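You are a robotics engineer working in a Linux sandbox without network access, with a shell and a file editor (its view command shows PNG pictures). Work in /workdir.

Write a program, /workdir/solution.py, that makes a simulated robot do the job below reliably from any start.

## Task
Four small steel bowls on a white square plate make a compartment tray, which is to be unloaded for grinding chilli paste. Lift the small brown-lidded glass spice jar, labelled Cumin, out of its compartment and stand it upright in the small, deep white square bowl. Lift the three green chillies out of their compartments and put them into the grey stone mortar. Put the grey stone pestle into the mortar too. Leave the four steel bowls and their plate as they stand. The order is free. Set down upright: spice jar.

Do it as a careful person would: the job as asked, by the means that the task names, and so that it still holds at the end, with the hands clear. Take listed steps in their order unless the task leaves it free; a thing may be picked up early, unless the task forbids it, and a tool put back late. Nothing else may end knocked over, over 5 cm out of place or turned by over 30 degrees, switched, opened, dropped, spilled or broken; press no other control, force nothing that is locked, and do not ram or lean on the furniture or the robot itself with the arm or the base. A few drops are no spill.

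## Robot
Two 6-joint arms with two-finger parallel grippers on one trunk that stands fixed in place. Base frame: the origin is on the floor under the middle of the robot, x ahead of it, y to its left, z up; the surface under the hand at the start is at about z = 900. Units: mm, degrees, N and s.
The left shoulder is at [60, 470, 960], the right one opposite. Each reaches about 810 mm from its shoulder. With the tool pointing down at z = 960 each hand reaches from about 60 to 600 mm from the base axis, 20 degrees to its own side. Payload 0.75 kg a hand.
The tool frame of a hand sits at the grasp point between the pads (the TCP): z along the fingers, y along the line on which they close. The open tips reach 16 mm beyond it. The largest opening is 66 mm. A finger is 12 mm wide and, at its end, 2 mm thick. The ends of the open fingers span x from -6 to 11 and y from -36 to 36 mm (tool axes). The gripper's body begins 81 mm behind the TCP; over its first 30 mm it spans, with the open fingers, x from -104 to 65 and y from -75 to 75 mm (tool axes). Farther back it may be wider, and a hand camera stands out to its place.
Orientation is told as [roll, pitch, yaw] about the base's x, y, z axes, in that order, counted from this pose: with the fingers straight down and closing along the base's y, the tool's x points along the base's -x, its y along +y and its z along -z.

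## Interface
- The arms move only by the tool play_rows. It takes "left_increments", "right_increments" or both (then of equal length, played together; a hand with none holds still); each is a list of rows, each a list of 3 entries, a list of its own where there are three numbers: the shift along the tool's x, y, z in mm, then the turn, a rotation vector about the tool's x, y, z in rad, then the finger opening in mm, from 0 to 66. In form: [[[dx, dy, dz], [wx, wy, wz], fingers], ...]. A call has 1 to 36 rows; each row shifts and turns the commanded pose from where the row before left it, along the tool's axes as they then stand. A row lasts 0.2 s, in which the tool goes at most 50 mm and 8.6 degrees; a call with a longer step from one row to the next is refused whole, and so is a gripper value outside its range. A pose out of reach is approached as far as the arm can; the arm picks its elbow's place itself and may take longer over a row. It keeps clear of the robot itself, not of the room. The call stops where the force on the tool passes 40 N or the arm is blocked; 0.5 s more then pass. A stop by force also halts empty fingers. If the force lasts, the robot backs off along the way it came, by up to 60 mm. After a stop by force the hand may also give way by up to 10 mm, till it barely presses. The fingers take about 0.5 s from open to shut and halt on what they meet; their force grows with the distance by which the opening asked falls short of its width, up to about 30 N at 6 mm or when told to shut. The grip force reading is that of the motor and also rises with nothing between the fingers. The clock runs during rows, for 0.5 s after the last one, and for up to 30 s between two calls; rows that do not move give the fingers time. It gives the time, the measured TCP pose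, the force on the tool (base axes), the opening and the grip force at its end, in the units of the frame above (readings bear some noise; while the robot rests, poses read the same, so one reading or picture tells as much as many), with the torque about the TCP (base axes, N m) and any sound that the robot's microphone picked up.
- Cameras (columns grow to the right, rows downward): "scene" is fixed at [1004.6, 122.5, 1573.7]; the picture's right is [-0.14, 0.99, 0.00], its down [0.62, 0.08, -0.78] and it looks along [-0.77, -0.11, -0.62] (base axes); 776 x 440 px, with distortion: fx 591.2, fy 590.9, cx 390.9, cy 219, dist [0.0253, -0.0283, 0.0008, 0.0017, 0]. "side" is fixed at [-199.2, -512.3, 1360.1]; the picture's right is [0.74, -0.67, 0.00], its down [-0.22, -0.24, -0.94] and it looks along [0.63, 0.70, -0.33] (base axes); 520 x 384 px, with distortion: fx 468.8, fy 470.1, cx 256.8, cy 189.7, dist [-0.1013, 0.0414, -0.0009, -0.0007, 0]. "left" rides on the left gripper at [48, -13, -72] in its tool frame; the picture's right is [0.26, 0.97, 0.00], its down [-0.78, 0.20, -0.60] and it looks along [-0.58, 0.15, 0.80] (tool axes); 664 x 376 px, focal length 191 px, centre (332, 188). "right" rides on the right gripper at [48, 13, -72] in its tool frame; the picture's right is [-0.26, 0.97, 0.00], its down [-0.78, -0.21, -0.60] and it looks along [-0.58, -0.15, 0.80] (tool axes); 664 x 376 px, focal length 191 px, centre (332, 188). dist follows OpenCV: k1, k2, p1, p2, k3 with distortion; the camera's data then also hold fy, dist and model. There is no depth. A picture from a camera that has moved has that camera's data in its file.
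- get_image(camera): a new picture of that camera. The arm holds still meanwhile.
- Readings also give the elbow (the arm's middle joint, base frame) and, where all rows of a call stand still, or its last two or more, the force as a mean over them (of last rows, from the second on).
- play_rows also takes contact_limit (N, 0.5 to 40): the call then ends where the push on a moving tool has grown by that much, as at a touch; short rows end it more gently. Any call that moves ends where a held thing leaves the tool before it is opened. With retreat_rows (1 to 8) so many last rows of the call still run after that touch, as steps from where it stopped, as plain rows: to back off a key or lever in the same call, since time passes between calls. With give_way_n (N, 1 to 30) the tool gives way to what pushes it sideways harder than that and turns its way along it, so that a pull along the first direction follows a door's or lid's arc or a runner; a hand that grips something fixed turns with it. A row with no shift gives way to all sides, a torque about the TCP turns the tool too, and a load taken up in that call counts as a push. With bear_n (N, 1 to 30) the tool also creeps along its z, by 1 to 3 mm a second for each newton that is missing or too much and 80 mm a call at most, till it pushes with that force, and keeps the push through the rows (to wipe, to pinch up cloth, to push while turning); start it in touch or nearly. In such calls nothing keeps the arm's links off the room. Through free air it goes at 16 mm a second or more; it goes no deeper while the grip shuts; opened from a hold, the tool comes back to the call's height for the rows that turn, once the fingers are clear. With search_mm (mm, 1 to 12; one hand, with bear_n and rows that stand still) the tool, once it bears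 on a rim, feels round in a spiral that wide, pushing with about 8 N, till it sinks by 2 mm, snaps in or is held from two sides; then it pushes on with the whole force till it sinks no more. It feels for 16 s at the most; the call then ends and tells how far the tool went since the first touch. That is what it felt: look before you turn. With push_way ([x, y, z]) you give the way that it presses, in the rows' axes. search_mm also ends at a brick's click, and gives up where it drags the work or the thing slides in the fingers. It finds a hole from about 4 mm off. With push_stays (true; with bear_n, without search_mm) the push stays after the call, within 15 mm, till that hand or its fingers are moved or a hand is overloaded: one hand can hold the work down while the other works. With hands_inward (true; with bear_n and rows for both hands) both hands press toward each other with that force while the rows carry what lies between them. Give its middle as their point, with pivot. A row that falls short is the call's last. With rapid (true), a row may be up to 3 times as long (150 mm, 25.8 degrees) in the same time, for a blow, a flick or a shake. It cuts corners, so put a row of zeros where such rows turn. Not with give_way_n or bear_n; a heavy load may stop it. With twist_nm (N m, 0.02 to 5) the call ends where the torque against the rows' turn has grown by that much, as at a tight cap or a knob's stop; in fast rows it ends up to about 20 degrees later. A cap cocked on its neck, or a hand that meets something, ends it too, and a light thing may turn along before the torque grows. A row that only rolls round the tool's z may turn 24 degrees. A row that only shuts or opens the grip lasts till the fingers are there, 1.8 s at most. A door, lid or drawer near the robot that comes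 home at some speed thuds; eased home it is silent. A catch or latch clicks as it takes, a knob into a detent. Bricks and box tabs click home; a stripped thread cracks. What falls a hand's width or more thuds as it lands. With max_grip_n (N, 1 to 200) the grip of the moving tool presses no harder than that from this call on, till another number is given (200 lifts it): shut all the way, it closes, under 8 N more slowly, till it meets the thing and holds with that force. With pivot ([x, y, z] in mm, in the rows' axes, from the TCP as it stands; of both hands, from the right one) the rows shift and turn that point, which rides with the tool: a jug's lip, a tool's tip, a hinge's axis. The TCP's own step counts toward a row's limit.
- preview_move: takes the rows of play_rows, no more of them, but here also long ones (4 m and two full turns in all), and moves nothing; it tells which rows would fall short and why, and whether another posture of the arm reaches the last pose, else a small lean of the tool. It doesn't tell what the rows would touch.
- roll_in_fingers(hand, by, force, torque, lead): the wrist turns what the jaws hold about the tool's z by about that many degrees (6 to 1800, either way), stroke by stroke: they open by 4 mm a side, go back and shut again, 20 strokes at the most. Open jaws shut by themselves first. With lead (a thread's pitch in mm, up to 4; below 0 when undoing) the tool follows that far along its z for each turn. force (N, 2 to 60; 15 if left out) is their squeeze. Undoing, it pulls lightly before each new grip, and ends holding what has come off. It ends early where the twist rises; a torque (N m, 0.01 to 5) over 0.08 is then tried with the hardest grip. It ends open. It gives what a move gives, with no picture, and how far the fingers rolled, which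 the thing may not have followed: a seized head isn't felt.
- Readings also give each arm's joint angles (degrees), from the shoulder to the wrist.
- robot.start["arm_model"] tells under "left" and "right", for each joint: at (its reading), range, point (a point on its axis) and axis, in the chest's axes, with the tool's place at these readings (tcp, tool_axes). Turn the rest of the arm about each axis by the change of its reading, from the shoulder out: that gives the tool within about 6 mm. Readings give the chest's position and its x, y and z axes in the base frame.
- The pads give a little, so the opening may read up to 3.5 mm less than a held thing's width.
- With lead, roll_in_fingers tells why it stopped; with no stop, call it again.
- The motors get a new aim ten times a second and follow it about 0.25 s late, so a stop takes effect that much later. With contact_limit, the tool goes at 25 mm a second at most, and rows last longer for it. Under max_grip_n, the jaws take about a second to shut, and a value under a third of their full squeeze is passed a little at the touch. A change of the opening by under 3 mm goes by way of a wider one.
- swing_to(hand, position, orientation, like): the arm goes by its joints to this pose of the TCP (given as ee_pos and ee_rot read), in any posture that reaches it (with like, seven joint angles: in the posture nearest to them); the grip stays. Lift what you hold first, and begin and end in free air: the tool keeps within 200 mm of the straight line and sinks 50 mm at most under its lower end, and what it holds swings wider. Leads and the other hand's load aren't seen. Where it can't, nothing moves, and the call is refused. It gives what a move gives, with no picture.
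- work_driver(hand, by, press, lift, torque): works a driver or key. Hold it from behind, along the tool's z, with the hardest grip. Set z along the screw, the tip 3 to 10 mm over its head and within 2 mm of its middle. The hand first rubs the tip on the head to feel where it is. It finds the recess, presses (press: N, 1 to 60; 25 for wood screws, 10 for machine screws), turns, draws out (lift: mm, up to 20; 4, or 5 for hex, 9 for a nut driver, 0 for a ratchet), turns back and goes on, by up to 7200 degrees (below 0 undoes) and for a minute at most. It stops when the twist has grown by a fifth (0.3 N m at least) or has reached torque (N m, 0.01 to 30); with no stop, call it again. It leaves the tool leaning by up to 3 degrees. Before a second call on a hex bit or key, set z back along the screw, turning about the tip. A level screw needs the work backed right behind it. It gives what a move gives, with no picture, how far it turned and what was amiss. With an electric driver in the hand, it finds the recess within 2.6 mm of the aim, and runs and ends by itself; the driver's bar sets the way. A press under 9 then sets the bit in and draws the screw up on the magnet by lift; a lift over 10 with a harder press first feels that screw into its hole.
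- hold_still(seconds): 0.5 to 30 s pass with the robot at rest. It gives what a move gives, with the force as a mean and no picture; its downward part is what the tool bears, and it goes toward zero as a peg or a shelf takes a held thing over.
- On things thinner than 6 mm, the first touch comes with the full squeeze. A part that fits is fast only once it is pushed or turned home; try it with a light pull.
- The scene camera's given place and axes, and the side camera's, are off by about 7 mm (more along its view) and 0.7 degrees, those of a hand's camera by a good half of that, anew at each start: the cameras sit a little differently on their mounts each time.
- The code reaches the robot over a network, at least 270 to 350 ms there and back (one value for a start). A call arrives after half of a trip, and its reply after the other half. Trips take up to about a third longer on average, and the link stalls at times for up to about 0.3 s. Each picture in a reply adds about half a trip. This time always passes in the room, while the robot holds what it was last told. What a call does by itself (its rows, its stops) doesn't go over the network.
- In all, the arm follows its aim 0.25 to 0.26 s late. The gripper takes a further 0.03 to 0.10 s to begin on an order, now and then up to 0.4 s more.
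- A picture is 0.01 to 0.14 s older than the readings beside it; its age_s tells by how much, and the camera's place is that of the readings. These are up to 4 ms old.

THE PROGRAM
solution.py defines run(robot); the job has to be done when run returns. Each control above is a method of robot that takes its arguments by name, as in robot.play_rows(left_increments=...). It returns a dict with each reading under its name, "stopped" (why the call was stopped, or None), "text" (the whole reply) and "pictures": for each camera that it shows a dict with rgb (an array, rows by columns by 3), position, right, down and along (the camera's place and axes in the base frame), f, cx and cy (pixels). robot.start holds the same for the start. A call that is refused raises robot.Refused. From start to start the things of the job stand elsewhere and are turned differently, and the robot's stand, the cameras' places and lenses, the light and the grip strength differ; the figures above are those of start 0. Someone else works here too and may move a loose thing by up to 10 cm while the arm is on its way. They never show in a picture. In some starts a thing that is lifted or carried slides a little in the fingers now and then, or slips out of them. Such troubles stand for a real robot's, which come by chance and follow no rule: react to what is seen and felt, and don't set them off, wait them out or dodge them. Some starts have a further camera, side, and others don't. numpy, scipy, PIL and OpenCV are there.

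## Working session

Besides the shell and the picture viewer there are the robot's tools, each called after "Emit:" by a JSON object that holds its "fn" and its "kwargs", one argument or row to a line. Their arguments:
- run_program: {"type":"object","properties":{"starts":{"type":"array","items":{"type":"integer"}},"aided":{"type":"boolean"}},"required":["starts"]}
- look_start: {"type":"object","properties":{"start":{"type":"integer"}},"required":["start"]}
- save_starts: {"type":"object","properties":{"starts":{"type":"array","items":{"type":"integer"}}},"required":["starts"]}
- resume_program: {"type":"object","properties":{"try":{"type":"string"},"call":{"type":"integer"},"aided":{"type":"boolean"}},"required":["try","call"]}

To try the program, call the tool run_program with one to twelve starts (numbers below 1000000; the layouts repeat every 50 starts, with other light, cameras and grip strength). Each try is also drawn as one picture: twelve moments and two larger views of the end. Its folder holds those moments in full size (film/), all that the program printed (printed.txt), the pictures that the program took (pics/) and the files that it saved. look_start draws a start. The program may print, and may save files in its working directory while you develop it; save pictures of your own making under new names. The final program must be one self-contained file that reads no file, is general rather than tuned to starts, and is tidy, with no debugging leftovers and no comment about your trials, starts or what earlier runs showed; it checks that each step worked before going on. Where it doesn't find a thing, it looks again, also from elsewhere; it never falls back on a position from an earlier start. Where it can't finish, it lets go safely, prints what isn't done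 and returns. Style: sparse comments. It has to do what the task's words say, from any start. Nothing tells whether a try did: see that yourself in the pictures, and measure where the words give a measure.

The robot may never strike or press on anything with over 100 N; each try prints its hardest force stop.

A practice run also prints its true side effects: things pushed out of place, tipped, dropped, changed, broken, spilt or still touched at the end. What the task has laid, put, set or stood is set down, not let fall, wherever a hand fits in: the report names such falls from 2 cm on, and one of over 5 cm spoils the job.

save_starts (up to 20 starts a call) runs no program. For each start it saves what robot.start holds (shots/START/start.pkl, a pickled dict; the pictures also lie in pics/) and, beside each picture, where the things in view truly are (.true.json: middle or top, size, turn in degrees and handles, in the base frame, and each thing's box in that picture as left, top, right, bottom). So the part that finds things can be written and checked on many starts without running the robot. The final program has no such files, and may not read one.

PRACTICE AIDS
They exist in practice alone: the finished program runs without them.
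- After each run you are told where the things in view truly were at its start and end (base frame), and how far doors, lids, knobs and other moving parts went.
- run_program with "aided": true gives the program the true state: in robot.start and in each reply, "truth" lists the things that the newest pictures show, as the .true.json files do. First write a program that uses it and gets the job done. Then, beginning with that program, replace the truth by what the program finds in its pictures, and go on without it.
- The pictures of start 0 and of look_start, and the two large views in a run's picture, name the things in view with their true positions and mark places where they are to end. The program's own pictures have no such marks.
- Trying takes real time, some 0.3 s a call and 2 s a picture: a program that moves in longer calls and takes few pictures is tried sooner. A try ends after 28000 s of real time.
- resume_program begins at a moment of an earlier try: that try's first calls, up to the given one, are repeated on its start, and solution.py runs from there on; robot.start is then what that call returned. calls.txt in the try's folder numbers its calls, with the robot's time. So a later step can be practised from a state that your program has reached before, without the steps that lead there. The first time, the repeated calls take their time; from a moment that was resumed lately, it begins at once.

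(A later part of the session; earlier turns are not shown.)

```bash
cd /workdir; mkdir -p dev; cat > dev/tab.py <<'E'
import json,pickle,sys,os,glob
import numpy as np
S=sorted(int(x) for x in os.listdir('shots'))
if len(sys.argv)>1: S=[s for s in S if s>=int(sys.argv[1])]
for s in S:
    d=pickle.load(open(f'shots/{s}/start.pkl','rb'))
    t=json.load(open(f'shots/{s}/pics/000_scene.true.json'))['things']
    sc=d['pictures']['scene']
    print('==',s,list(d['pictures']),d['left_ee_pos'],d['right_ee_pos'],d['chest position'],'scene',sc['position'],sc['f'],sc['rgb'].shape, d['pictures']['left']['f'],d['pictures']['left']['rgb'].shape, d['arm_model']['left']['point'][0])
    for th in sorted(t,key=lambda x:x['name']):
        if th['name'] in('lid',):continue
        print('   ',th['name'],th['centre'],th['size'],th['yaw'],th['tilt'],th['foot_top_z'],th.get('handles',''))
E
python3 dev/tab.py
```

```text
== 0 ['scene', 'right', 'left', 'side'] [269.3, 109.2, 1176.3] [261.2, -126.8, 1176.5] [-0.1, -0.1, 960.2] scene [1004.6  122.5 1573.7] 591.2 (440, 776, 3) 191.2 (376, 664, 3) [60.0, 470.0, -48.1]
    chilli [403.0, -167.0, 949.0] [123.0, 18.0, 20.0] -90.0 0 [939.0, 959.0] 
    chilli [497.0, -73.0, 949.0] [124.0, 19.0, 22.0] -90.0 1 [938.0, 961.0] 
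    chilli [497.0, -167.0, 949.0] [123.0, 18.0, 18.0] -90.0 1 [939.0, 958.0] 
    chilli paste bowl [585.0, 297.0, 918.0] [66.0, 63.0, 31.0] -90.0 0 [903.0, 934.0] 
    mortar [521.0, 117.0, 945.0] [130.0, 127.0, 90.0] -89.0 0 [900.0, 990.0] 
    pestle [371.0, 267.0, 919.0] [151.0, 39.0, 39.0] 107.0 0 [900.0, 939.0] [[380.0, 238.0, 916.0]]
    small steel bowl [403.0, -167.0, 921.0] [80.0, 76.0, 37.0] -90.0 0 [903.0, 940.0] 
    small steel bowl [403.0, -73.0, 921.0] [80.0, 76.0, 37.0] -90.0 0 [903.0, 940.0] 
    small steel bowl [497.0, -167.0, 921.0] [80.0, 76.0, 37.0] -90.0 0 [903.0, 940.0] 
    small steel bowl [497.0, -73.0, 921.0] [80.0, 76.0, 37.0] -90.0 0 [903.0, 940.0] 
    spice jar [403.0, -73.0, 957.0] [43.0, 43.0, 100.0] -90.0 0 [907.0, 1007.0] 
    square bowl [326.0, 71.0, 929.0] [135.0, 124.0, 57.0] 1.0 0 [900.0, 957.0] 
    square plate [450.0, -120.0, 908.0] [227.0, 239.0, 17.0] -90.0 0 [900.0, 917.0] 
== 1 ['scene', 'right', 'left', 'side'] [300.4, 469.7, 1172.4] [301.2, -186.7, 1176.6] [0.0, 0.0, 959.9] scene [ 735.8  599.6 1726. ] 591.2 (440, 776, 3) 191.2 (376, 664, 3) [60.0, 470.0, -48.1]
    chilli [403.0, -217.0, 949.0] [123.0, 18.0, 20.0] -90.0 0 [939.0, 959.0] 
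    chilli [497.0, -123.0, 949.0] [124.0, 19.0, 22.0] -90.0 1 [938.0, 961.0] 
    chilli [497.0, -217.0, 949.0] [123.0, 18.0, 18.0] -90.0 1 [939.0, 958.0] 
    chilli paste bowl [585.0, 247.0, 918.0] [66.0, 63.0, 31.0] -90.0 0 [903.0, 934.0] 
    measuring jug [650.0, 585.0, 972.0] [173.0, 120.0, 145.0] -110.0 0 [900.0, 1045.0] [[623.0, 509.0, 980.0]]
    mortar [504.0, 59.0, 945.0] [130.0, 127.0, 90.0] 160.0 0 [900.0, 990.0] 
    pestle [382.0, 271.0, 919.0] [151.0, 39.0, 39.0] 61.0 0 [900.0, 939.0] [[367.0, 245.0, 916.0]]
    small steel bowl [403.0, -217.0, 921.0] [80.0, 76.0, 37.0] -90.0 0 [903.0, 940.0] 
    small steel bowl [403.0, -123.0, 921.0] [80.0, 76.0, 37.0] -90.0 0 [903.0, 940.0] 
    small steel bowl [497.0, -217.0, 921.0] [80.0, 76.0, 37.0] -90.0 0 [903.0, 940.0] 
    small steel bowl [497.0, -123.0, 921.0] [80.0, 76.0, 37.0] -90.0 0 [903.0, 940.0] 
    spice jar [403.0, -123.0, 957.0] [43.0, 43.0, 100.0] -90.0 0 [907.0, 1007.0] 
    square bowl [310.0, 94.0, 929.0] [135.0, 124.0, 57.0] 87.0 0 [900.0, 957.0] 
    square plate [450.0, -170.0, 908.0] [227.0, 239.0, 17.0] -90.0 0 [900.0, 917.0] 
== 2 ['scene', 'right', 'left', 'side'] [300.5, 469.8, 1174.5] [294.6, -197.9, 1177.0] [-0.0, 0.1, 960.0] scene [-345.1  902.8 1801.6] 591.2 (440, 776, 3) 191.2 (376, 664, 3) [60.0, 470.0, -48.1]
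    chilli [403.0, -217.0, 949.0] [123.0, 18.0, 20.0] -90.0 0 [939.0, 959.0] 
    chilli [497.0, -123.0, 949.0] [124.0, 19.0, 22.0] -90.0 1 [938.0, 961.0] 
    chilli [497.0, -217.0, 949.0] [123.0, 18.0, 18.0] -90.0 1 [939.0, 958.0] 
    chilli paste bowl [585.0, 247.0, 918.0] [66.0, 63.0, 31.0] -90.0 0 [903.0, 934.0] 
    measuring jug [650.0, 585.0, 972.0] [173.0, 120.0, 145.0] -110.0 0 [900.0, 1045.0] [[623.0, 509.0, 980.0]]
    mortar [492.0, 60.0, 945.0] [130.0, 127.0, 90.0] 177.0 0 [900.0, 990.0] 
    pestle [405.0, 297.0, 919.0] [151.0, 39.0, 39.0] -113.0 0 [900.0, 939.0] [[417.0, 324.0, 916.0]]
    small steel bowl [403.0, -217.0, 921.0] [80.0, 76.0, 37.0] -90.0 0 [903.0, 940.0] 
    small steel bowl [403.0, -123.0, 921.0] [80.0, 76.0, 37.0] -90.0 0 [903.0, 940.0] 
    small steel bowl [497.0, -217.0, 921.0] [80.0, 76.0, 37.0] -90.0 0 [903.0, 940.0] 
    small steel bowl [497.0, -123.0, 921.0] [80.0, 76.0, 37.0] -90.0 0 [903.0, 940.0] 
    spice jar [403.0, -123.0, 957.0] [43.0, 43.0, 100.0] -90.0 0 [907.0, 1007.0] 
    square bowl [313.0, 63.0, 929.0] [135.0, 124.0, 57.0] -89.0 0 [900.0, 957.0] 
    square plate [450.0, -170.0, 908.0] [227.0, 239.0, 17.0] -90.0 0 [900.0, 917.0] 
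== 3 ['scene', 'right', 'left', 'side'] [270.5, 106.9, 1176.7] [262.5, -123.9, 1176.9] [-0.2, -0.1, 960.1] scene [ -23.6 -529.  1606.7] 555.2 (440, 776, 3) 191.2 (376, 664, 3) [60.0, 470.0, -48.1]
    chilli [403.0, -217.0, 949.0] [123.0, 18.0, 20.0] -90.0 0 [939.0, 959.0] 
    chilli [497.0, -123.0, 949.0] [124.0, 19.0, 22.0] -90.0 1 [938.0, 961.0] 
    chilli [497.0, -217.0, 949.0] [123.0, 18.0, 18.0] -90.0 1 [939.0, 958.0] 
    chilli paste bowl [585.0, 247.0, 918.0] [66.0, 63.0, 31.0] -90.0 0 [903.0, 934.0] 
    mortar [519.0, 38.0, 945.0] [130.0, 127.0, 90.0] -9.0 0 [900.0, 990.0] 
    pestle [397.0, 273.0, 919.0] [151.0, 39.0, 39.0] -6.0 0 [900.0, 939.0] [[367.0, 277.0, 916.0]]
    small steel bowl [403.0, -123.0, 921.0] [80.0, 76.0, 37.0] -90.0 0 [903.0, 940.0] 
    small steel bowl [403.0, -217.0, 921.0] [80.0, 76.0, 37.0] -90.0 0 [903.0, 940.0] 
    small steel bowl [497.0, -123.0, 921.0] [80.0, 76.0, 37.0] -90.0 0 [903.0, 940.0] 
    small steel bowl [497.0, -217.0, 921.0] [80.0, 76.0, 37.0] -90.0 0 [903.0, 940.0] 
    spice jar [403.0, -123.0, 957.0] [43.0, 43.0, 100.0] -90.0 0 [907.0, 1007.0] 
    square bowl [336.0, 57.0, 929.0] [135.0, 124.0, 57.0] 121.0 0 [900.0, 957.0] 
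    square plate [450.0, -170.0, 908.0] [227.0, 239.0, 17.0] -90.0 0 [900.0, 917.0] 
== 4 ['scene', 'right', 'left', 'side'] [301.0, 470.1, 1173.8] [262.9, -122.9, 1176.9] [0.0, -0.0, 960.0] scene [-290.6  945.2 1775.6] 591.2 (440, 776, 3) 191.2 (376, 664, 3) [60.0, 470.0, -48.1]
    chilli [403.0, -217.0, 949.0] [123.0, 18.0, 20.0] -90.0 0 [939.0, 959.0] 
    chilli [497.0, -123.0, 949.0] [124.0, 19.0, 22.0] -90.0 1 [938.0, 961.0] 
    chilli [497.0, -217.0, 949.0] [123.0, 18.0, 18.0] -90.0 1 [939.0, 958.0] 
    chilli paste bowl [585.0, 247.0, 918.0] [66.0, 63.0, 31.0] -90.0 0 [903.0, 934.0] 
    measuring jug [650.0, 585.0, 972.0] [173.0, 120.0, 145.0] -110.0 0 [900.0, 1045.0] [[623.0, 509.0, 980.0]]
    mortar [518.0, 30.0, 945.0] [130.0, 127.0, 90.0] 179.0 0 [900.0, 990.0] 
    pestle [371.0, 224.0, 919.0] [151.0, 39.0, 39.0] 143.0 0 [900.0, 939.0] [[395.0, 206.0, 916.0]]
    small steel bowl [403.0, -123.0, 921.0] [80.0, 76.0, 37.0] -90.0 0 [903.0, 940.0] 
    small steel bowl [403.0, -217.0, 921.0] [80.0, 76.0, 37.0] -90.0 0 [903.0, 940.0] 
    small steel bowl [497.0, -123.0, 921.0] [80.0, 76.0, 37.0] -90.0 0 [903.0, 940.0] 
    small steel bowl [497.0, -217.0, 921.0] [80.0, 76.0, 37.0] -90.0 0 [903.0, 940.0] 
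    spice jar [403.0, -123.0, 957.0] [43.0, 43.0, 100.0] -90.0 0 [907.0, 1007.0] 
    square bowl [312.0, 70.0, 929.0] [135.0, 124.0, 57.0] 176.0 0 [900.0, 957.0] 
    square plate [450.0, -170.0, 908.0] [227.0, 239.0, 17.0] -90.0 0 [900.0, 917.0] 
== 5 ['scene', 'right', 'left', 'side'] [300.5, 470.1, 1173.0] [263.6, -122.2, 1176.0] [0.1, -0.1, 960.0] scene [-121.6   -6.9 1500.9] 378.3 (440, 776, 3) 191.2 (376, 664, 3) [60.0, 470.0, -48.1]
    chilli [403.0, -217.0, 949.0] [123.0, 18.0, 20.0] -90.0 0 [939.0, 959.0] 
    chilli [497.0, -123.0, 949.0] [124.0, 19.0, 22.0] -90.0 1 [938.0, 961.0] 
    chilli [497.0, -217.0, 949.0] [123.0, 18.0, 18.0] -90.0 1 [939.0, 958.0] 
    chilli paste bowl [585.0, 247.0, 918.0] [66.0, 63.0, 31.0] -90.0 0 [903.0, 934.0] 
    measuring jug [650.0, 585.0, 972.0] [173.0, 120.0, 145.0] -110.0 0 [900.0, 1045.0] [[623.0, 509.0, 980.0]]
    mortar [512.0, 40.0, 945.0] [130.0, 127.0, 90.0] 87.0 0 [900.0, 990.0] 
    pestle [419.0, 296.0, 919.0] [151.0, 39.0, 39.0] -50.0 0 [900.0, 939.0] [[400.0, 319.0, 916.0]]
    small steel bowl [403.0, -123.0, 921.0] [80.0, 76.0, 37.0] -90.0 0 [903.0, 940.0] 
    small steel bowl [403.0, -217.0, 921.0] [80.0, 76.0, 37.0] -90.0 0 [903.0, 940.0] 
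    small steel bowl [497.0, -123.0, 921.0] [80.0, 76.0, 37.0] -90.0 0 [903.0, 940.0] 
    small steel bowl [497.0, -217.0, 921.0] [80.0, 76.0, 37.0] -90.0 0 [903.0, 940.0] 
    spice jar [403.0, -123.0, 957.0] [43.0, 43.0, 100.0] -90.0 0 [907.0, 1007.0] 
    square bowl [307.0, 97.0, 929.0] [135.0, 124.0, 57.0] 89.0 0 [900.0, 957.0] 
    square plate [450.0, -170.0, 908.0] [227.0, 239.0, 17.0] -90.0 0 [900.0, 917.0] 
== 6 ['scene', 'right', 'left', 'side'] [300.7, 470.1, 1172.8] [264.1, -120.8, 1176.0] [0.0, -0.0, 959.8] scene [ 974.5  862.1 1842.3] 591.2 (440, 776, 3) 191.2 (376, 664, 3) [60.0, 470.0, -48.0]
    chilli [403.0, -217.0, 949.0] [123.0, 18.0, 20.0] -90.0 0 [939.0, 959.0] 
    chilli [497.0, -123.0, 949.0] [124.0, 19.0, 22.0] -90.0 1 [938.0, 961.0] 
    chilli [497.0, -217.0, 949.0] [123.0, 18.0, 18.0] -90.0 1 [939.0, 958.0] 
    chilli paste bowl [585.0, 247.0, 918.0] [66.0, 63.0, 31.0] -90.0 0 [903.0, 934.0] 
    measuring jug [650.0, 585.0, 972.0] [173.0, 120.0, 145.0] -110.0 0 [900.0, 1045.0] [[623.0, 509.0, 980.0]]
    mortar [496.0, 78.0, 945.0] [130.0, 127.0, 90.0] 34.0 0 [900.0, 990.0] 
    pestle [388.0, 295.0, 919.0] [151.0, 39.0, 39.0] -176.0 0 [900.0, 939.0] [[418.0, 297.0, 916.0]]
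    small steel bowl [403.0, -123.0, 921.0] [80.0, 76.0, 37.0] -90.0 0 [903.0, 940.0] 
    small steel bowl [403.0, -217.0, 921.0] [80.0, 76.0, 37.0] -90.0 0 [903.0, 940.0] 
    small steel bowl [497.0, -123.0, 921.0] [80.0, 76.0, 37.0] -90.0 0 [903.0, 940.0] 
    small steel bowl [497.0, -217.0, 921.0] [80.0, 76.0, 37.0] -90.0 0 [903.0, 940.0] 
    spice jar [403.0, -123.0, 957.0] [43.0, 43.0, 100.0] -90.0 0 [907.0, 1007.0] 
    square bowl [324.0, 28.0, 929.0] [135.0, 124.0, 57.0] 179.0 0 [900.0, 957.0] 
    square plate [450.0, -170.0, 908.0] [227.0, 239.0, 17.0] -90.0 0 [900.0, 917.0] 
== 7 ['scene', 'right', 'left', 'side'] [300.7, 470.0, 1173.4] [256.8, -134.8, 1177.1] [0.1, -0.0, 960.1] scene [ -98.1  789.4 2065.9] 591.2 (440, 776, 3) 191.2 (376, 664, 3) [60.0, 470.0, -48.0]
    chilli [403.0, -217.0, 949.0] [123.0, 18.0, 20.0] -90.0 0 [939.0, 959.0] 
    chilli [497.0, -123.0, 949.0] [124.0, 19.0, 22.0] -90.0 1 [938.0, 961.0] 
    chilli [497.0, -217.0, 949.0] [123.0, 18.0, 18.0] -90.0 1 [939.0, 958.0] 
    chilli paste bowl [585.0, 247.0, 918.0] [66.0, 63.0, 31.0] -90.0 0 [903.0, 934.0] 
    measuring jug [650.0, 585.0, 972.0] [173.0, 120.0, 145.0] -110.0 0 [900.0, 1045.0] [[623.0, 509.0, 980.0]]
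    mortar [486.0, 87.0, 945.0] [130.0, 127.0, 90.0] -88.0 0 [900.0, 990.0] 
    pestle [327.0, 201.0, 919.0] [151.0, 39.0, 39.0] -140.0 0 [900.0, 939.0] [[350.0, 220.0, 916.0]]
    small steel bowl [403.0, -123.0, 921.0] [80.0, 76.0, 37.0] -90.0 0 [903.0, 940.0] 
    small steel bowl [403.0, -217.0, 921.0] [80.0, 76.0, 37.0] -90.0 0 [903.0, 940.0] 
    small steel bowl [497.0, -123.0, 921.0] [80.0, 76.0, 37.0] -90.0 0 [903.0, 940.0] 
    small steel bowl [497.0, -217.0, 921.0] [80.0, 76.0, 37.0] -90.0 0 [903.0, 940.0] 
    spice jar [403.0, -123.0, 957.0] [43.0, 43.0, 100.0] -90.0 0 [907.0, 1007.0] 
    square bowl [345.0, 50.0, 929.0] [135.0, 124.0, 57.0] -90.0 0 [900.0, 957.0] 
    square plate [450.0, -170.0, 908.0] [227.0, 239.0, 17.0] -90.0 0 [900.0, 917.0] 
== 8 ['scene', 'right', 'left', 'side'] [300.5, 469.9, 1172.9] [256.0, -137.2, 1177.1] [0.0, -0.1, 959.9] scene [ 595.8  572.7 1838.7] 591.2 (440, 776, 3) 191.2 (376, 664, 3) [60.0, 470.0, -48.1]
    chilli [453.0, -217.0, 949.0] [123.0, 18.0, 20.0] -90.0 0 [939.0, 959.0] 
    chilli [547.0, -123.0, 949.0] [124.0, 19.0, 22.0] -90.0 1 [938.0, 961.0] 
    chilli [547.0, -217.0, 949.0] [123.0, 18.0, 18.0] -90.0 1 [939.0, 958.0] 
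    mortar [540.0, 50.0, 945.0] [130.0, 127.0, 90.0] -90.0 0 [900.0, 990.0] 
    pestle [454.0, 229.0, 919.0] [151.0, 39.0, 39.0] -142.0 0 [900.0, 939.0] [[478.0, 247.0, 916.0]]
    small steel bowl [453.0, -123.0, 921.0] [80.0, 76.0, 37.0] -90.0 0 [903.0, 940.0] 
    small steel bowl [453.0, -217.0, 921.0] [80.0, 76.0, 37.0] -90.0 0 [903.0, 940.0] 
    small steel bowl [547.0, -123.0, 921.0] [80.0, 76.0, 37.0] -90.0 0 [903.0, 940.0] 
    small steel bowl [547.0, -217.0, 921.0] [80.0, 76.0, 37.0] -90.0 0 [903.0, 940.0] 
    spice jar [453.0, -123.0, 957.0] [43.0, 43.0, 100.0] -90.0 0 [907.0, 1007.0] 
    square bowl [376.0, 69.0, 929.0] [135.0, 124.0, 57.0] -108.0 0 [900.0, 957.0] 
    square plate [500.0, -170.0, 908.0] [227.0, 239.0, 17.0] -90.0 0 [900.0, 917.0] 
== 9 ['scene', 'right', 'left', 'side'] [300.4, 470.5, 1174.5] [301.8, -185.5, 1177.5] [-0.1, -0.1, 960.1] scene [ 870.6  539.2 1710.9] 591.2 (440, 776, 3) 191.2 (376, 664, 3) [60.0, 470.0, -48.1]
    chilli [453.0, -217.0, 949.0] [123.0, 18.0, 20.0] -90.0 0 [939.0, 959.0] 
    chilli [547.0, -123.0, 949.0] [124.0, 19.0, 22.0] -90.0 1 [938.0, 961.0] 
    chilli [547.0, -217.0, 949.0] [123.0, 18.0, 18.0] -90.0 1 [939.0, 958.0] 
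    mortar [564.0, 64.0, 945.0] [130.0, 127.0, 90.0] -110.0 0 [900.0, 990.0] 
    pestle [417.0, 245.0, 919.0] [151.0, 39.0, 39.0] 91.0 0 [900.0, 939.0] [[417.0, 215.0, 916.0]]
    small steel bowl [453.0, -217.0, 921.0] [80.0, 76.0, 37.0] -90.0 0 [903.0, 940.0] 
    small steel bowl [453.0, -123.0, 921.0] [80.0, 76.0, 37.0] -90.0 0 [903.0, 940.0] 
    small steel bowl [547.0, -217.0, 921.0] [80.0, 76.0, 37.0] -90.0 0 [903.0, 940.0] 
    small steel bowl [547.0, -123.0, 921.0] [80.0, 76.0, 37.0] -90.0 0 [903.0, 940.0] 
    spice jar [453.0, -123.0, 957.0] [43.0, 43.0, 100.0] -90.0 0 [907.0, 1007.0] 
    square bowl [373.0, 87.0, 929.0] [135.0, 124.0, 57.0] 172.0 0 [900.0, 957.0] 
    square plate [500.0, -170.0, 908.0] [227.0, 239.0, 17.0] -90.0 0 [900.0, 917.0] 
== 10 ['scene', 'right', 'left', 'side'] [269.2, 108.2, 1176.3] [262.1, -123.4, 1176.5] [0.1, -0.2, 960.0] scene [ 610.   453.9 1782.3] 591.2 (440, 776, 3) 191.2 (376, 664, 3) [60.0, 470.0, -48.0]
    chilli [453.0, -167.0, 949.0] [123.0, 18.0, 20.0] -90.0 0 [939.0, 959.0] 
    chilli [547.0, -73.0, 949.0] [124.0, 19.0, 22.0] -90.0 1 [938.0, 961.0] 
    chilli [547.0, -167.0, 949.0] [123.0, 18.0, 18.0] -90.0 1 [939.0, 958.0] 
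    mortar [538.0, 105.0, 945.0] [130.0, 127.0, 90.0] 90.0 0 [900.0, 990.0] 
    pestle [441.0, 277.0, 919.0] [151.0, 39.0, 39.0] -159.0 0 [900.0, 939.0] [[469.0, 287.0, 916.0]]
    small steel bowl [453.0, -167.0, 921.0] [80.0, 76.0, 37.0] -90.0 0 [903.0, 940.0] 
    small steel bowl [453.0, -73.0, 921.0] [80.0, 76.0, 37.0] -90.0 0 [903.0, 940.0] 
    small steel bowl [547.0, -167.0, 921.0] [80.0, 76.0, 37.0] -90.0 0 [903.0, 940.0] 
    small steel bowl [547.0, -73.0, 921.0] [80.0, 76.0, 37.0] -90.0 0 [903.0, 940.0] 
    spice jar [453.0, -73.0, 957.0] [43.0, 43.0, 100.0] -90.0 0 [907.0, 1007.0] 
    square bowl [370.0, 92.0, 929.0] [135.0, 124.0, 57.0] 21.0 0 [900.0, 957.0] 
    square plate [500.0, -120.0, 908.0] [227.0, 239.0, 17.0] -90.0 0 [900.0, 917.0] 
== 11 ['scene', 'right', 'left', 'side'] [300.5, 469.9, 1174.1] [286.0, -209.7, 1176.7] [-0.2, -0.1, 959.8] scene [-120.4  -26.1 1509.3] 321.9 (440, 776, 3) 191.2 (376, 664, 3) [60.0, 470.0, -48.1]
    chilli [453.0, -267.0, 949.0] [123.0, 18.0, 20.0] -90.0 0 [939.0, 959.0] 
    chilli [547.0, -173.0, 949.0] [124.0, 19.0, 22.0] -90.0 1 [938.0, 961.0] 
    chilli [547.0, -267.0, 949.0] [123.0, 18.0, 18.0] -90.0 1 [939.0, 958.0] 
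    mortar [553.0, -1.0, 945.0] [130.0, 127.0, 90.0] 81.0 0 [900.0, 990.0] 
    pestle [472.0, 200.0, 919.0] [151.0, 39.0, 39.0] 24.0 0 [900.0, 939.0] [[445.0, 188.0, 916.0]]
    small steel bowl [453.0, -173.0, 921.0] [80.0, 76.0, 37.0] -90.0 0 [903.0, 940.0] 
    small steel bowl [453.0, -267.0, 921.0] [80.0, 76.0, 37.0] -90.0 0 [903.0, 940.0] 
    small steel bowl [547.0, -173.0, 921.0] [80.0, 76.0, 37.0] -90.0 0 [903.0, 940.0] 
    small steel bowl [547.0, -267.0, 921.0] [80.0, 76.0, 37.0] -90.0 0 [903.0, 940.0] 
    spice jar [453.0, -173.0, 957.0] [43.0, 43.0, 100.0] -90.0 0 [907.0, 1007.0] 
    square bowl [380.0, 12.0, 929.0] [135.0, 124.0, 57.0] -114.0 0 [900.0, 957.0] 
    square plate [500.0, -220.0, 908.0] [227.0, 239.0, 17.0] -90.0 0 [900.0, 917.0] 
== 12 ['scene', 'right', 'left', 'side'] [300.7, 470.1, 1175.7] [292.9, -199.5, 1177.6] [0.1, 0.1, 960.1] scene [  23.7 -628.6 1568.8] 553.4 (440, 776, 3) 191.2 (376, 664, 3) [60.0, 470.0, -48.1]
    chilli [453.0, -267.0, 949.0] [123.0, 18.0, 20.0] -90.0 0 [939.0, 959.0] 
    chilli [547.0, -173.0, 949.0] [124.0, 19.0, 22.0] -90.0 1 [938.0, 961.0] 
    chilli [547.0, -267.0, 949.0] [123.0, 18.0, 18.0] -90.0 1 [939.0, 958.0] 
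    mortar [556.0, 12.0, 945.0] [130.0, 127.0, 90.0] 8.0 0 [900.0, 990.0] 
    pestle [399.0, 213.0, 919.0] [151.0, 39.0, 39.0] -42.0 0 [900.0, 939.0] [[377.0, 233.0, 916.0]]
    small steel bowl [453.0, -173.0, 921.0] [80.0, 76.0, 37.0] -90.0 0 [903.0, 940.0] 
    small steel bowl [453.0, -267.0, 921.0] [80.0, 76.0, 37.0] -90.0 0 [903.0, 940.0] 
    small steel bowl [547.0, -173.0, 921.0] [80.0, 76.0, 37.0] -90.0 0 [903.0, 940.0] 
    small steel bowl [547.0, -267.0, 921.0] [80.0, 76.0, 37.0] -90.0 0 [903.0, 940.0] 
    spice jar [453.0, -173.0, 957.0] [43.0, 43.0, 100.0] -90.0 0 [907.0, 1007.0] 
    square bowl [385.0, 31.0, 929.0] [135.0, 124.0, 57.0] -9.0 0 [900.0, 957.0] 
    square plate [500.0, -220.0, 908.0] [227.0, 239.0, 17.0] -90.0 0 [900.0, 917.0] 
== 13 ['scene', 'right', 'left', 'side'] [300.7, 469.7, 1174.2] [262.2, -124.8, 1176.9] [-0.1, 0.0, 959.8] scene [-123.6   -9.9 1498.5] 377.9 (440, 776, 3) 191.2 (376, 664, 3) [60.0, 470.0, -48.1]
    chilli [403.0, -167.0, 949.0] [123.0, 18.0, 20.0] -90.0 0 [939.0, 959.0] 
    chilli [497.0, -73.0, 949.0] [124.0, 19.0, 22.0] -90.0 1 [938.0, 961.0] 
    chilli [497.0, -167.0, 949.0] [123.0, 18.0, 18.0] -90.0 1 [939.0, 958.0] 
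    chilli paste bowl [585.0, 297.0, 918.0] [66.0, 63.0, 31.0] -90.0 0 [903.0, 934.0] 
    measuring jug [650.0, 635.0, 972.0] [173.0, 120.0, 145.0] -110.0 0 [900.0, 1045.0] [[623.0, 559.0, 980.0]]
    mortar [500.0, 114.0, 945.0] [130.0, 127.0, 90.0] 12.0 0 [900.0, 990.0] 
    pestle [436.0, 291.0, 919.0] [151.0, 39.0, 39.0] 130.0 0 [900.0, 939.0] [[455.0, 268.0, 916.0]]
    small steel bowl [403.0, -167.0, 921.0] [80.0, 76.0, 37.0] -90.0 0 [903.0, 940.0] 
    small steel bowl [403.0, -73.0, 921.0] [80.0, 76.0, 37.0] -90.0 0 [903.0, 940.0] 
    small steel bowl [497.0, -167.0, 921.0] [80.0, 76.0, 37.0] -90.0 0 [903.0, 940.0] 
    small steel bowl [497.0, -73.0, 921.0] [80.0, 76.0, 37.0] -90.0 0 [903.0, 940.0] 
    spice jar [403.0, -73.0, 957.0] [43.0, 43.0, 100.0] -90.0 0 [907.0, 1007.0] 
    square bowl [345.0, 100.0, 929.0] [135.0, 124.0, 57.0] -90.0 0 [900.0, 957.0] 
    square plate [450.0, -120.0, 908.0] [227.0, 239.0, 17.0] -90.0 0 [900.0, 917.0] 
== 14 ['scene', 'right', 'left', 'side'] [300.2, 469.6, 1173.6] [304.4, -181.5, 1176.9] [0.0, -0.1, 959.8] scene [ 777.8  598.2 1700.2] 580.6 (440, 776, 3) 191.2 (376, 664, 3) [60.0, 470.0, -48.1]
    chilli [403.0, -217.0, 949.0] [123.0, 18.0, 20.0] -90.0 0 [939.0, 959.0] 
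    chilli [497.0, -123.0, 949.0] [124.0, 19.0, 22.0] -90.0 1 [938.0, 961.0] 
    chilli [497.0, -217.0, 949.0] [123.0, 18.0, 18.0] -90.0 1 [939.0, 958.0] 
    chilli paste bowl [585.0, 247.0, 918.0] [66.0, 63.0, 31.0] -90.0 0 [903.0, 934.0] 
    measuring jug [650.0, 585.0, 972.0] [173.0, 120.0, 145.0] -110.0 0 [900.0, 1045.0] [[623.0, 509.0, 980.0]]
    mortar [513.0, 28.0, 945.0] [130.0, 127.0, 90.0] -173.0 0 [900.0, 990.0] 
    pestle [443.0, 334.0, 919.0] [151.0, 39.0, 39.0] 120.0 0 [900.0, 939.0] [[458.0, 308.0, 916.0]]
    small steel bowl [403.0, -217.0, 921.0] [80.0, 76.0, 37.0] -90.0 0 [903.0, 940.0] 
    small steel bowl [403.0, -123.0, 921.0] [80.0, 76.0, 37.0] -90.0 0 [903.0, 940.0] 
    small steel bowl [497.0, -217.0, 921.0] [80.0, 76.0, 37.0] -90.0 0 [903.0, 940.0] 
    small steel bowl [497.0, -123.0, 921.0] [80.0, 76.0, 37.0] -90.0 0 [903.0, 940.0] 
    spice jar [403.0, -123.0, 957.0] [43.0, 43.0, 100.0] -90.0 0 [907.0, 1007.0] 
    square bowl [349.0, 40.0, 929.0] [135.0, 124.0, 57.0] 87.0 0 [900.0, 957.0] 
    square plate [450.0, -170.0, 908.0] [227.0, 239.0, 17.0] -90.0 0 [900.0, 917.0] 
== 15 ['scene', 'right', 'left', 'side'] [300.4, 470.2, 1173.6] [296.2, -195.3, 1177.2] [-0.1, -0.0, 960.1] scene [ 547.9  675.2 1753. ] 591.2 (440, 776, 3) 191.2 (376, 664, 3) [60.0, 470.0, -48.1]
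    chilli [403.0, -217.0, 949.0] [123.0, 18.0, 20.0] -90.0 0 [939.0, 959.0] 
    chilli [497.0, -123.0, 949.0] [124.0, 19.0, 22.0] -90.0 1 [938.0, 961.0] 
    chilli [497.0, -217.0, 949.0] [123.0, 18.0, 18.0] -90.0 1 [939.0, 958.0] 
    chilli paste bowl [585.0, 247.0, 918.0] [66.0, 63.0, 31.0] -90.0 0 [903.0, 934.0] 
    measuring jug [650.0, 585.0, 972.0] [173.0, 120.0, 145.0] -110.0 0 [900.0, 1045.0] [[623.0, 509.0, 980.0]]
    mortar [515.0, 74.0, 945.0] [130.0, 127.0, 90.0] 166.0 0 [900.0, 990.0] 
    pestle [324.0, 221.0, 919.0] [151.0, 39.0, 39.0] 106.0 0 [900.0, 939.0] [[332.0, 192.0, 916.0]]
    small steel bowl [403.0, -217.0, 921.0] [80.0, 76.0, 37.0] -90.0 0 [903.0, 940.0] 
    small steel bowl [403.0, -123.0, 921.0] [80.0, 76.0, 37.0] -90.0 0 [903.0, 940.0] 
    small steel bowl [497.0, -217.0, 921.0] [80.0, 76.0, 37.0] -90.0 0 [903.0, 940.0] 
    small steel bowl [497.0, -123.0, 921.0] [80.0, 76.0, 37.0] -90.0 0 [903.0, 940.0] 
    spice jar [403.0, -123.0, 957.0] [43.0, 43.0, 100.0] -90.0 0 [907.0, 1007.0] 
    square bowl [327.0, 31.0, 929.0] [135.0, 124.0, 57.0] -169.0 0 [900.0, 957.0] 
    square plate [450.0, -170.0, 908.0] [227.0, 239.0, 17.0] -90.0 0 [900.0, 917.0] 
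== 16 ['scene', 'right', 'left', 'side'] [266.5, 114.6, 1176.8] [267.2, -112.7, 1176.6] [-0.1, 0.0, 960.0] scene [-121.5   12.3 1502.1] 344.8 (440, 776, 3) 191.2 (376, 664, 3) [60.0, 470.0, -48.0]
    chilli [453.0, -167.0, 949.0] [123.0, 18.0, 20.0] -90.0 0 [939.0, 959.0] 
    chilli [547.0, -73.0, 949.0] [124.0, 19.0, 22.0] -90.0 1 [938.0, 961.0] 
    chilli [547.0, -167.0, 949.0] [123.0, 18.0, 18.0] -90.0 1 [939.0, 958.0] 
    mortar [553.0, 117.0, 945.0] [130.0, 127.0, 90.0] 111.0 0 [900.0, 990.0] 
    pestle [463.0, 314.0, 919.0] [151.0, 39.0, 39.0] -141.0 0 [900.0, 939.0] [[487.0, 332.0, 916.0]]
    small steel bowl [453.0, -73.0, 921.0] [80.0, 76.0, 37.0] -90.0 0 [903.0, 940.0] 
    small steel bowl [453.0, -167.0, 921.0] [80.0, 76.0, 37.0] -90.0 0 [903.0, 940.0] 
    small steel bowl [547.0, -73.0, 921.0] [80.0, 76.0, 37.0] -90.0 0 [903.0, 940.0] 
    small steel bowl [547.0, -167.0, 921.0] [80.0, 76.0, 37.0] -90.0 0 [903.0, 940.0] 
    spice jar [453.0, -73.0, 957.0] [43.0, 43.0, 100.0] -90.0 0 [907.0, 1007.0] 
    square bowl [376.0, 117.0, 929.0] [135.0, 124.0, 57.0] 82.0 0 [900.0, 957.0] 
    square plate [500.0, -120.0, 908.0] [227.0, 239.0, 17.0] -90.0 0 [900.0, 917.0] 
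== 17 ['scene', 'right', 'left', 'side'] [261.5, 126.9, 1177.0] [300.4, -470.6, 1157.9] [0.1, -0.0, 960.1] scene [-127.6    3.8 1492.2] 377.3 (440, 776, 3) 191.2 (376, 664, 3) [60.0, 470.0, -48.0]
    chilli [403.0, -167.0, 949.0] [123.0, 18.0, 20.0] -90.0 0 [939.0, 959.0] 
    chilli [497.0, -73.0, 949.0] [124.0, 19.0, 22.0] -90.0 1 [938.0, 961.0] 
    chilli [497.0, -167.0, 949.0] [123.0, 18.0, 18.0] -90.0 1 [939.0, 958.0] 
    garlic bowl [570.0, -430.0, 912.0] [80.0, 76.0, 23.0] -90.0 0 [900.0, 923.0] 
    mixer plug [610.0, -673.0, 1110.0] [36.0, 40.0, 43.0] -180.0 90 [1090.0, 1130.0] 
    mortar [506.0, 130.0, 945.0] [130.0, 127.0, 90.0] 122.0 0 [900.0, 990.0] Traceback (most recent call last):
  File "/workdir/dev/tab.py", line 12, in <module>
    print('   ',th['name'],th['centre'],th['size'],th['yaw'],th['tilt'],th['foot_top_z'],th.get('handles',''))
                                        ~~^^^^^^^^
KeyError: 'size'
```

```bash
cd /workdir; cat > dev/mont.py <<'E'
import sys,pickle,cv2,numpy as np
cam=sys.argv[1]; S=[int(x) for x in sys.argv[3:]]
ims=[]
for s in S:
    d=pickle.load(open(f'shots/{s}/start.pkl','rb'))
    im=d['pictures'][cam]['rgb'][:,:,::-1].copy()
    im=cv2.resize(im,(776,440))
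    cv2.putText(im,str(s),(5,25),0,0.9,(0,255,255),2)
    ims.append(im)
while len(ims)%2: ims.append(ims[0]*0)
cv2.imwrite(sys.argv[2],np.vstack([np.hstack(ims[i:i+2]) for i in range(0,len(ims),2)]))
E
python3 dev/mont.py scene dev/m1.png 0 1 2 3 4 5; python3 dev/mont.py scene dev/m2.png 6 7 8 9 10 11
```

```text
(no output)
```

View /workdir/dev/m1.png

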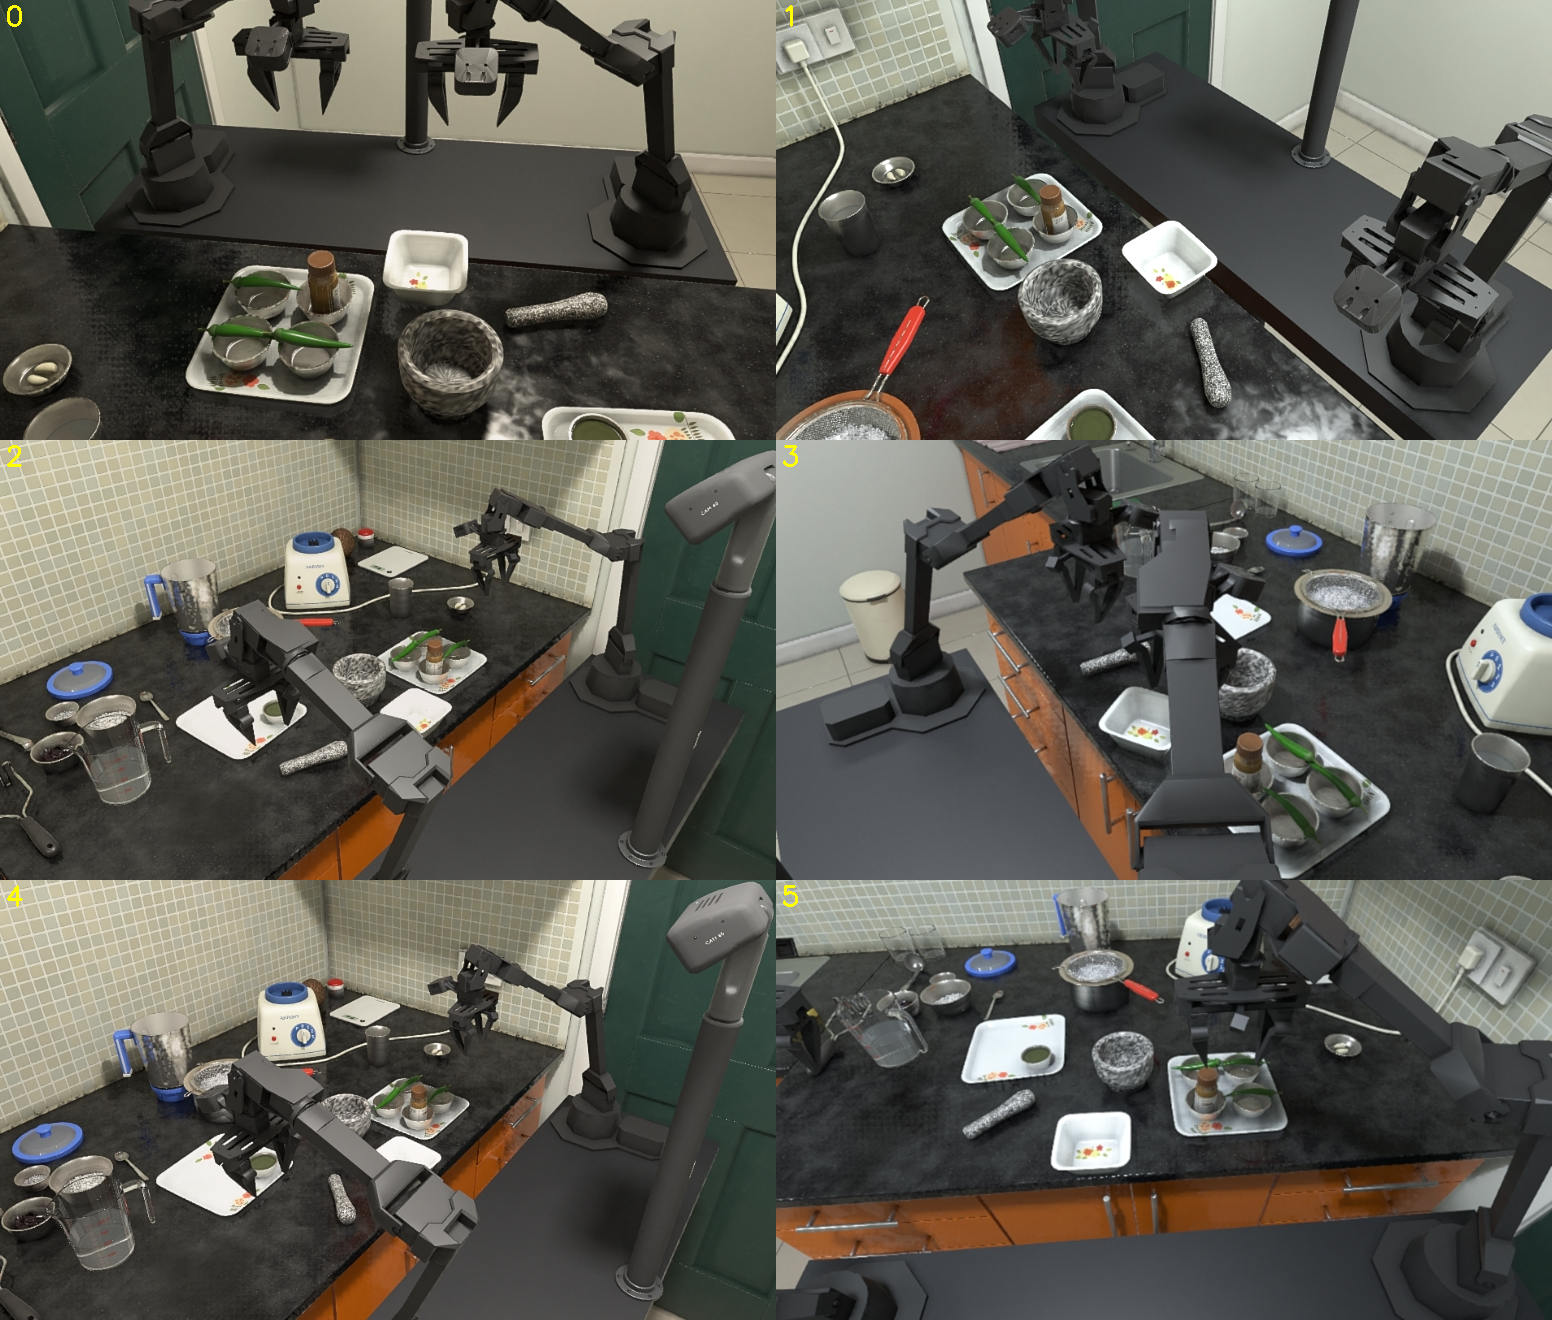

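View /workdir/dev/m2.png

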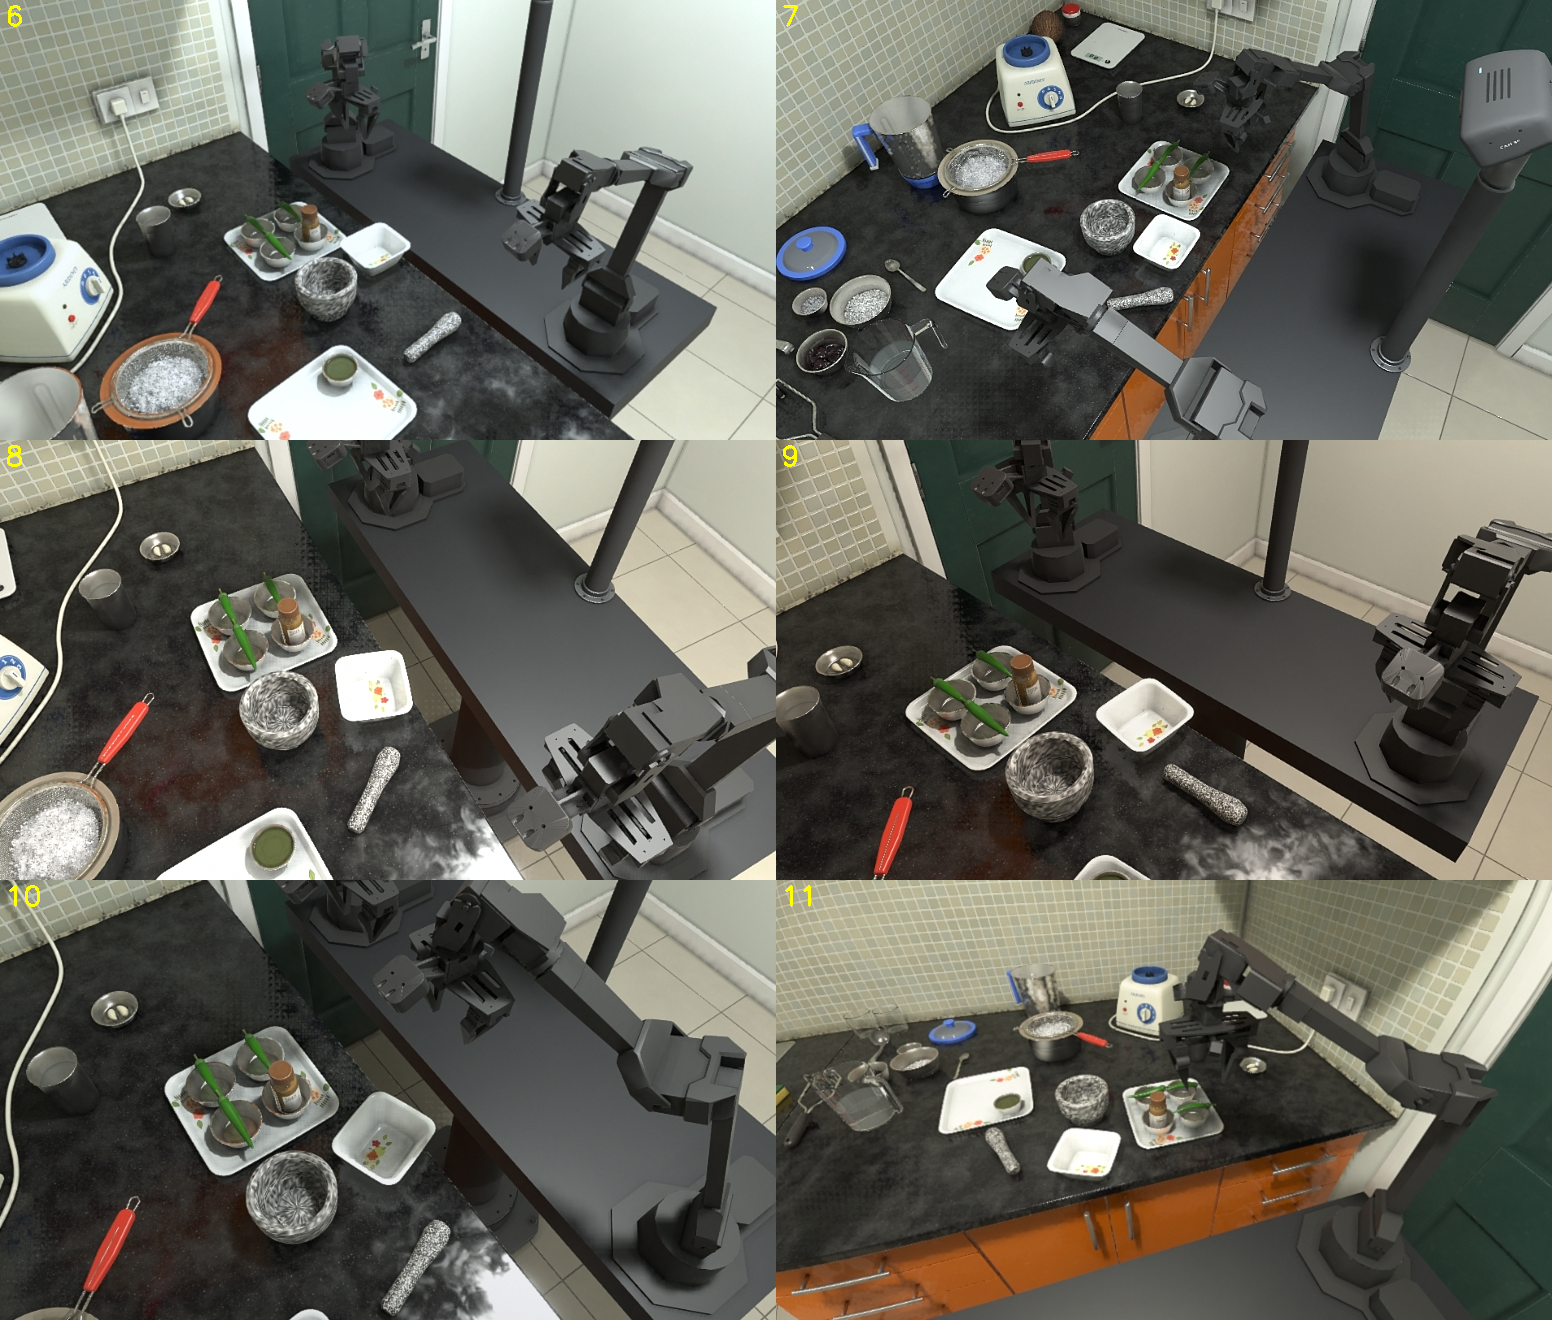

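```bash
cd /workdir; cat > solution.py <<'E'
import numpy as np, pickle, time, os
from scipy.spatial.transform import Rotation as Rot
REF=np.diag([-1.,1,-1])
def pose(r,h): return np.array(r[h+'_ee_pos'],float), Rot.from_euler('xyz',r[h+'_ee_rot'],degrees=True).as_matrix()@REF
def orient(az,tilt,roll=0):
    return Rot.from_euler('z',az,degrees=True).as_matrix()@Rot.from_euler('y',-tilt,degrees=True).as_matrix()@REF@Rot.from_euler('z',roll,degrees=True).as_matrix()
def rows(p0,R0,p1,R1,g,step=30,turn=7):
    w=Rot.from_matrix(R0.T@R1).as_rotvec()
    n=int(max(1,np.ceil(np.linalg.norm(p1-p0)/step),np.ceil(np.degrees(np.linalg.norm(w))/turn)))
    out=[];R=R0
    for i in range(n):
        out.append([(R.T@(p1-p0)/n).tolist(),(w/n).tolist(),g]); R=R@Rot.from_rotvec(w/n).as_matrix()
    return out
def run(robot):
    print(os.getcwd(), [a for a in dir(robot) if not a.startswith('_')])
    r=robot.start
    print(r.keys()); print(str(r['truth'])[:600])
    Z=[[0,0,0],[0,0,0],66]
    for i in range(3):
        t=time.time(); r=robot.play_rows(right_increments=[Z]); print(time.time()-t,r['clock'],r['right_ee_pos'],r['right_ee_rot'],list(r['pictures']))
    print(r['text']); print(r.keys())
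    p,R=pose(r,'right')
    pv=robot.preview_move(right_increments=[[[-700,0,0],[0,0,0],66]]); print(pv)
    pv=robot.preview_move(right_increments=[[[-50,0,0],[0,0,0],66]]); print(pv)
    log=[]
    for tgt,az,tilt,roll,g in [((400,-170,1100),40,0,40,66),((400,-170,1040),40,0,40,66),((400,-170,1040),40,0,40,30),((400,-170,1040),40,0,40,0),((470,-140,1050),40,20,0,66),((370,-110,1060),48,40,0,66),((480,60,1080),52,65,0,66),((300,20,1060),62,35,0,66),((300,-300,1150),35,0,0,66)]:
        p1=np.array(tgt,float);R1=orient(az,tilt,roll)
        t=time.time(); r=robot.play_rows(right_increments=rows(p,R,p1,R1,g)); p,R=p1,R1
        pm,Rm=pose(r,'right')
        print(round(time.time()-t,1),r['clock'],r['stopped'],tgt,(pm-p).round(1),np.degrees(Rot.from_matrix(Rm@R.T).as_rotvec()).round(1),r['right_joint angles'],r['right_force'],r['right_grip_width'],r['right_grasp_force'],list(r['pictures']))
        t=time.time(); r=robot.get_image(camera='right'); 
        print('   img',round(time.time()-t,1),[k for k in r.keys()][:6],r.get('clock'),r.get('right_ee_pos'))
        log.append(r)
    print(r['text'])
    p,R=pose(robot.start,'left')
    for tgt,az,tilt,roll,g in [((490,140,1080),-37,25,0,66),((510,125,1030),-37,25,0,66),((510,125,1030),-37,25,170,66),((371,267,1050),-33,0,0,66),((371,267,980),-73,0,0,66),((371,267,980),17,0,0,66)]:
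        p1=np.array(tgt,float);R1=orient(az,tilt,roll)
        t=time.time(); r=robot.play_rows(left_increments=rows(p,R,p1,R1,g)); p,R=p1,R1
        pm,Rm=pose(r,'left')
        print(round(time.time()-t,1),r['clock'],r['stopped'],tgt,(pm-p).round(1),np.degrees(Rot.from_matrix(Rm@R.T).as_rotvec()).round(1),r['left_joint angles'],r['left_force'],r['left_grip_width'],r['left_grasp_force'],list(r['pictures']))
        log.append(robot.get_image(camera='left'))
    pickle.dump(log,open('log.pkl','wb'))
E
```

```text
(no output)
```

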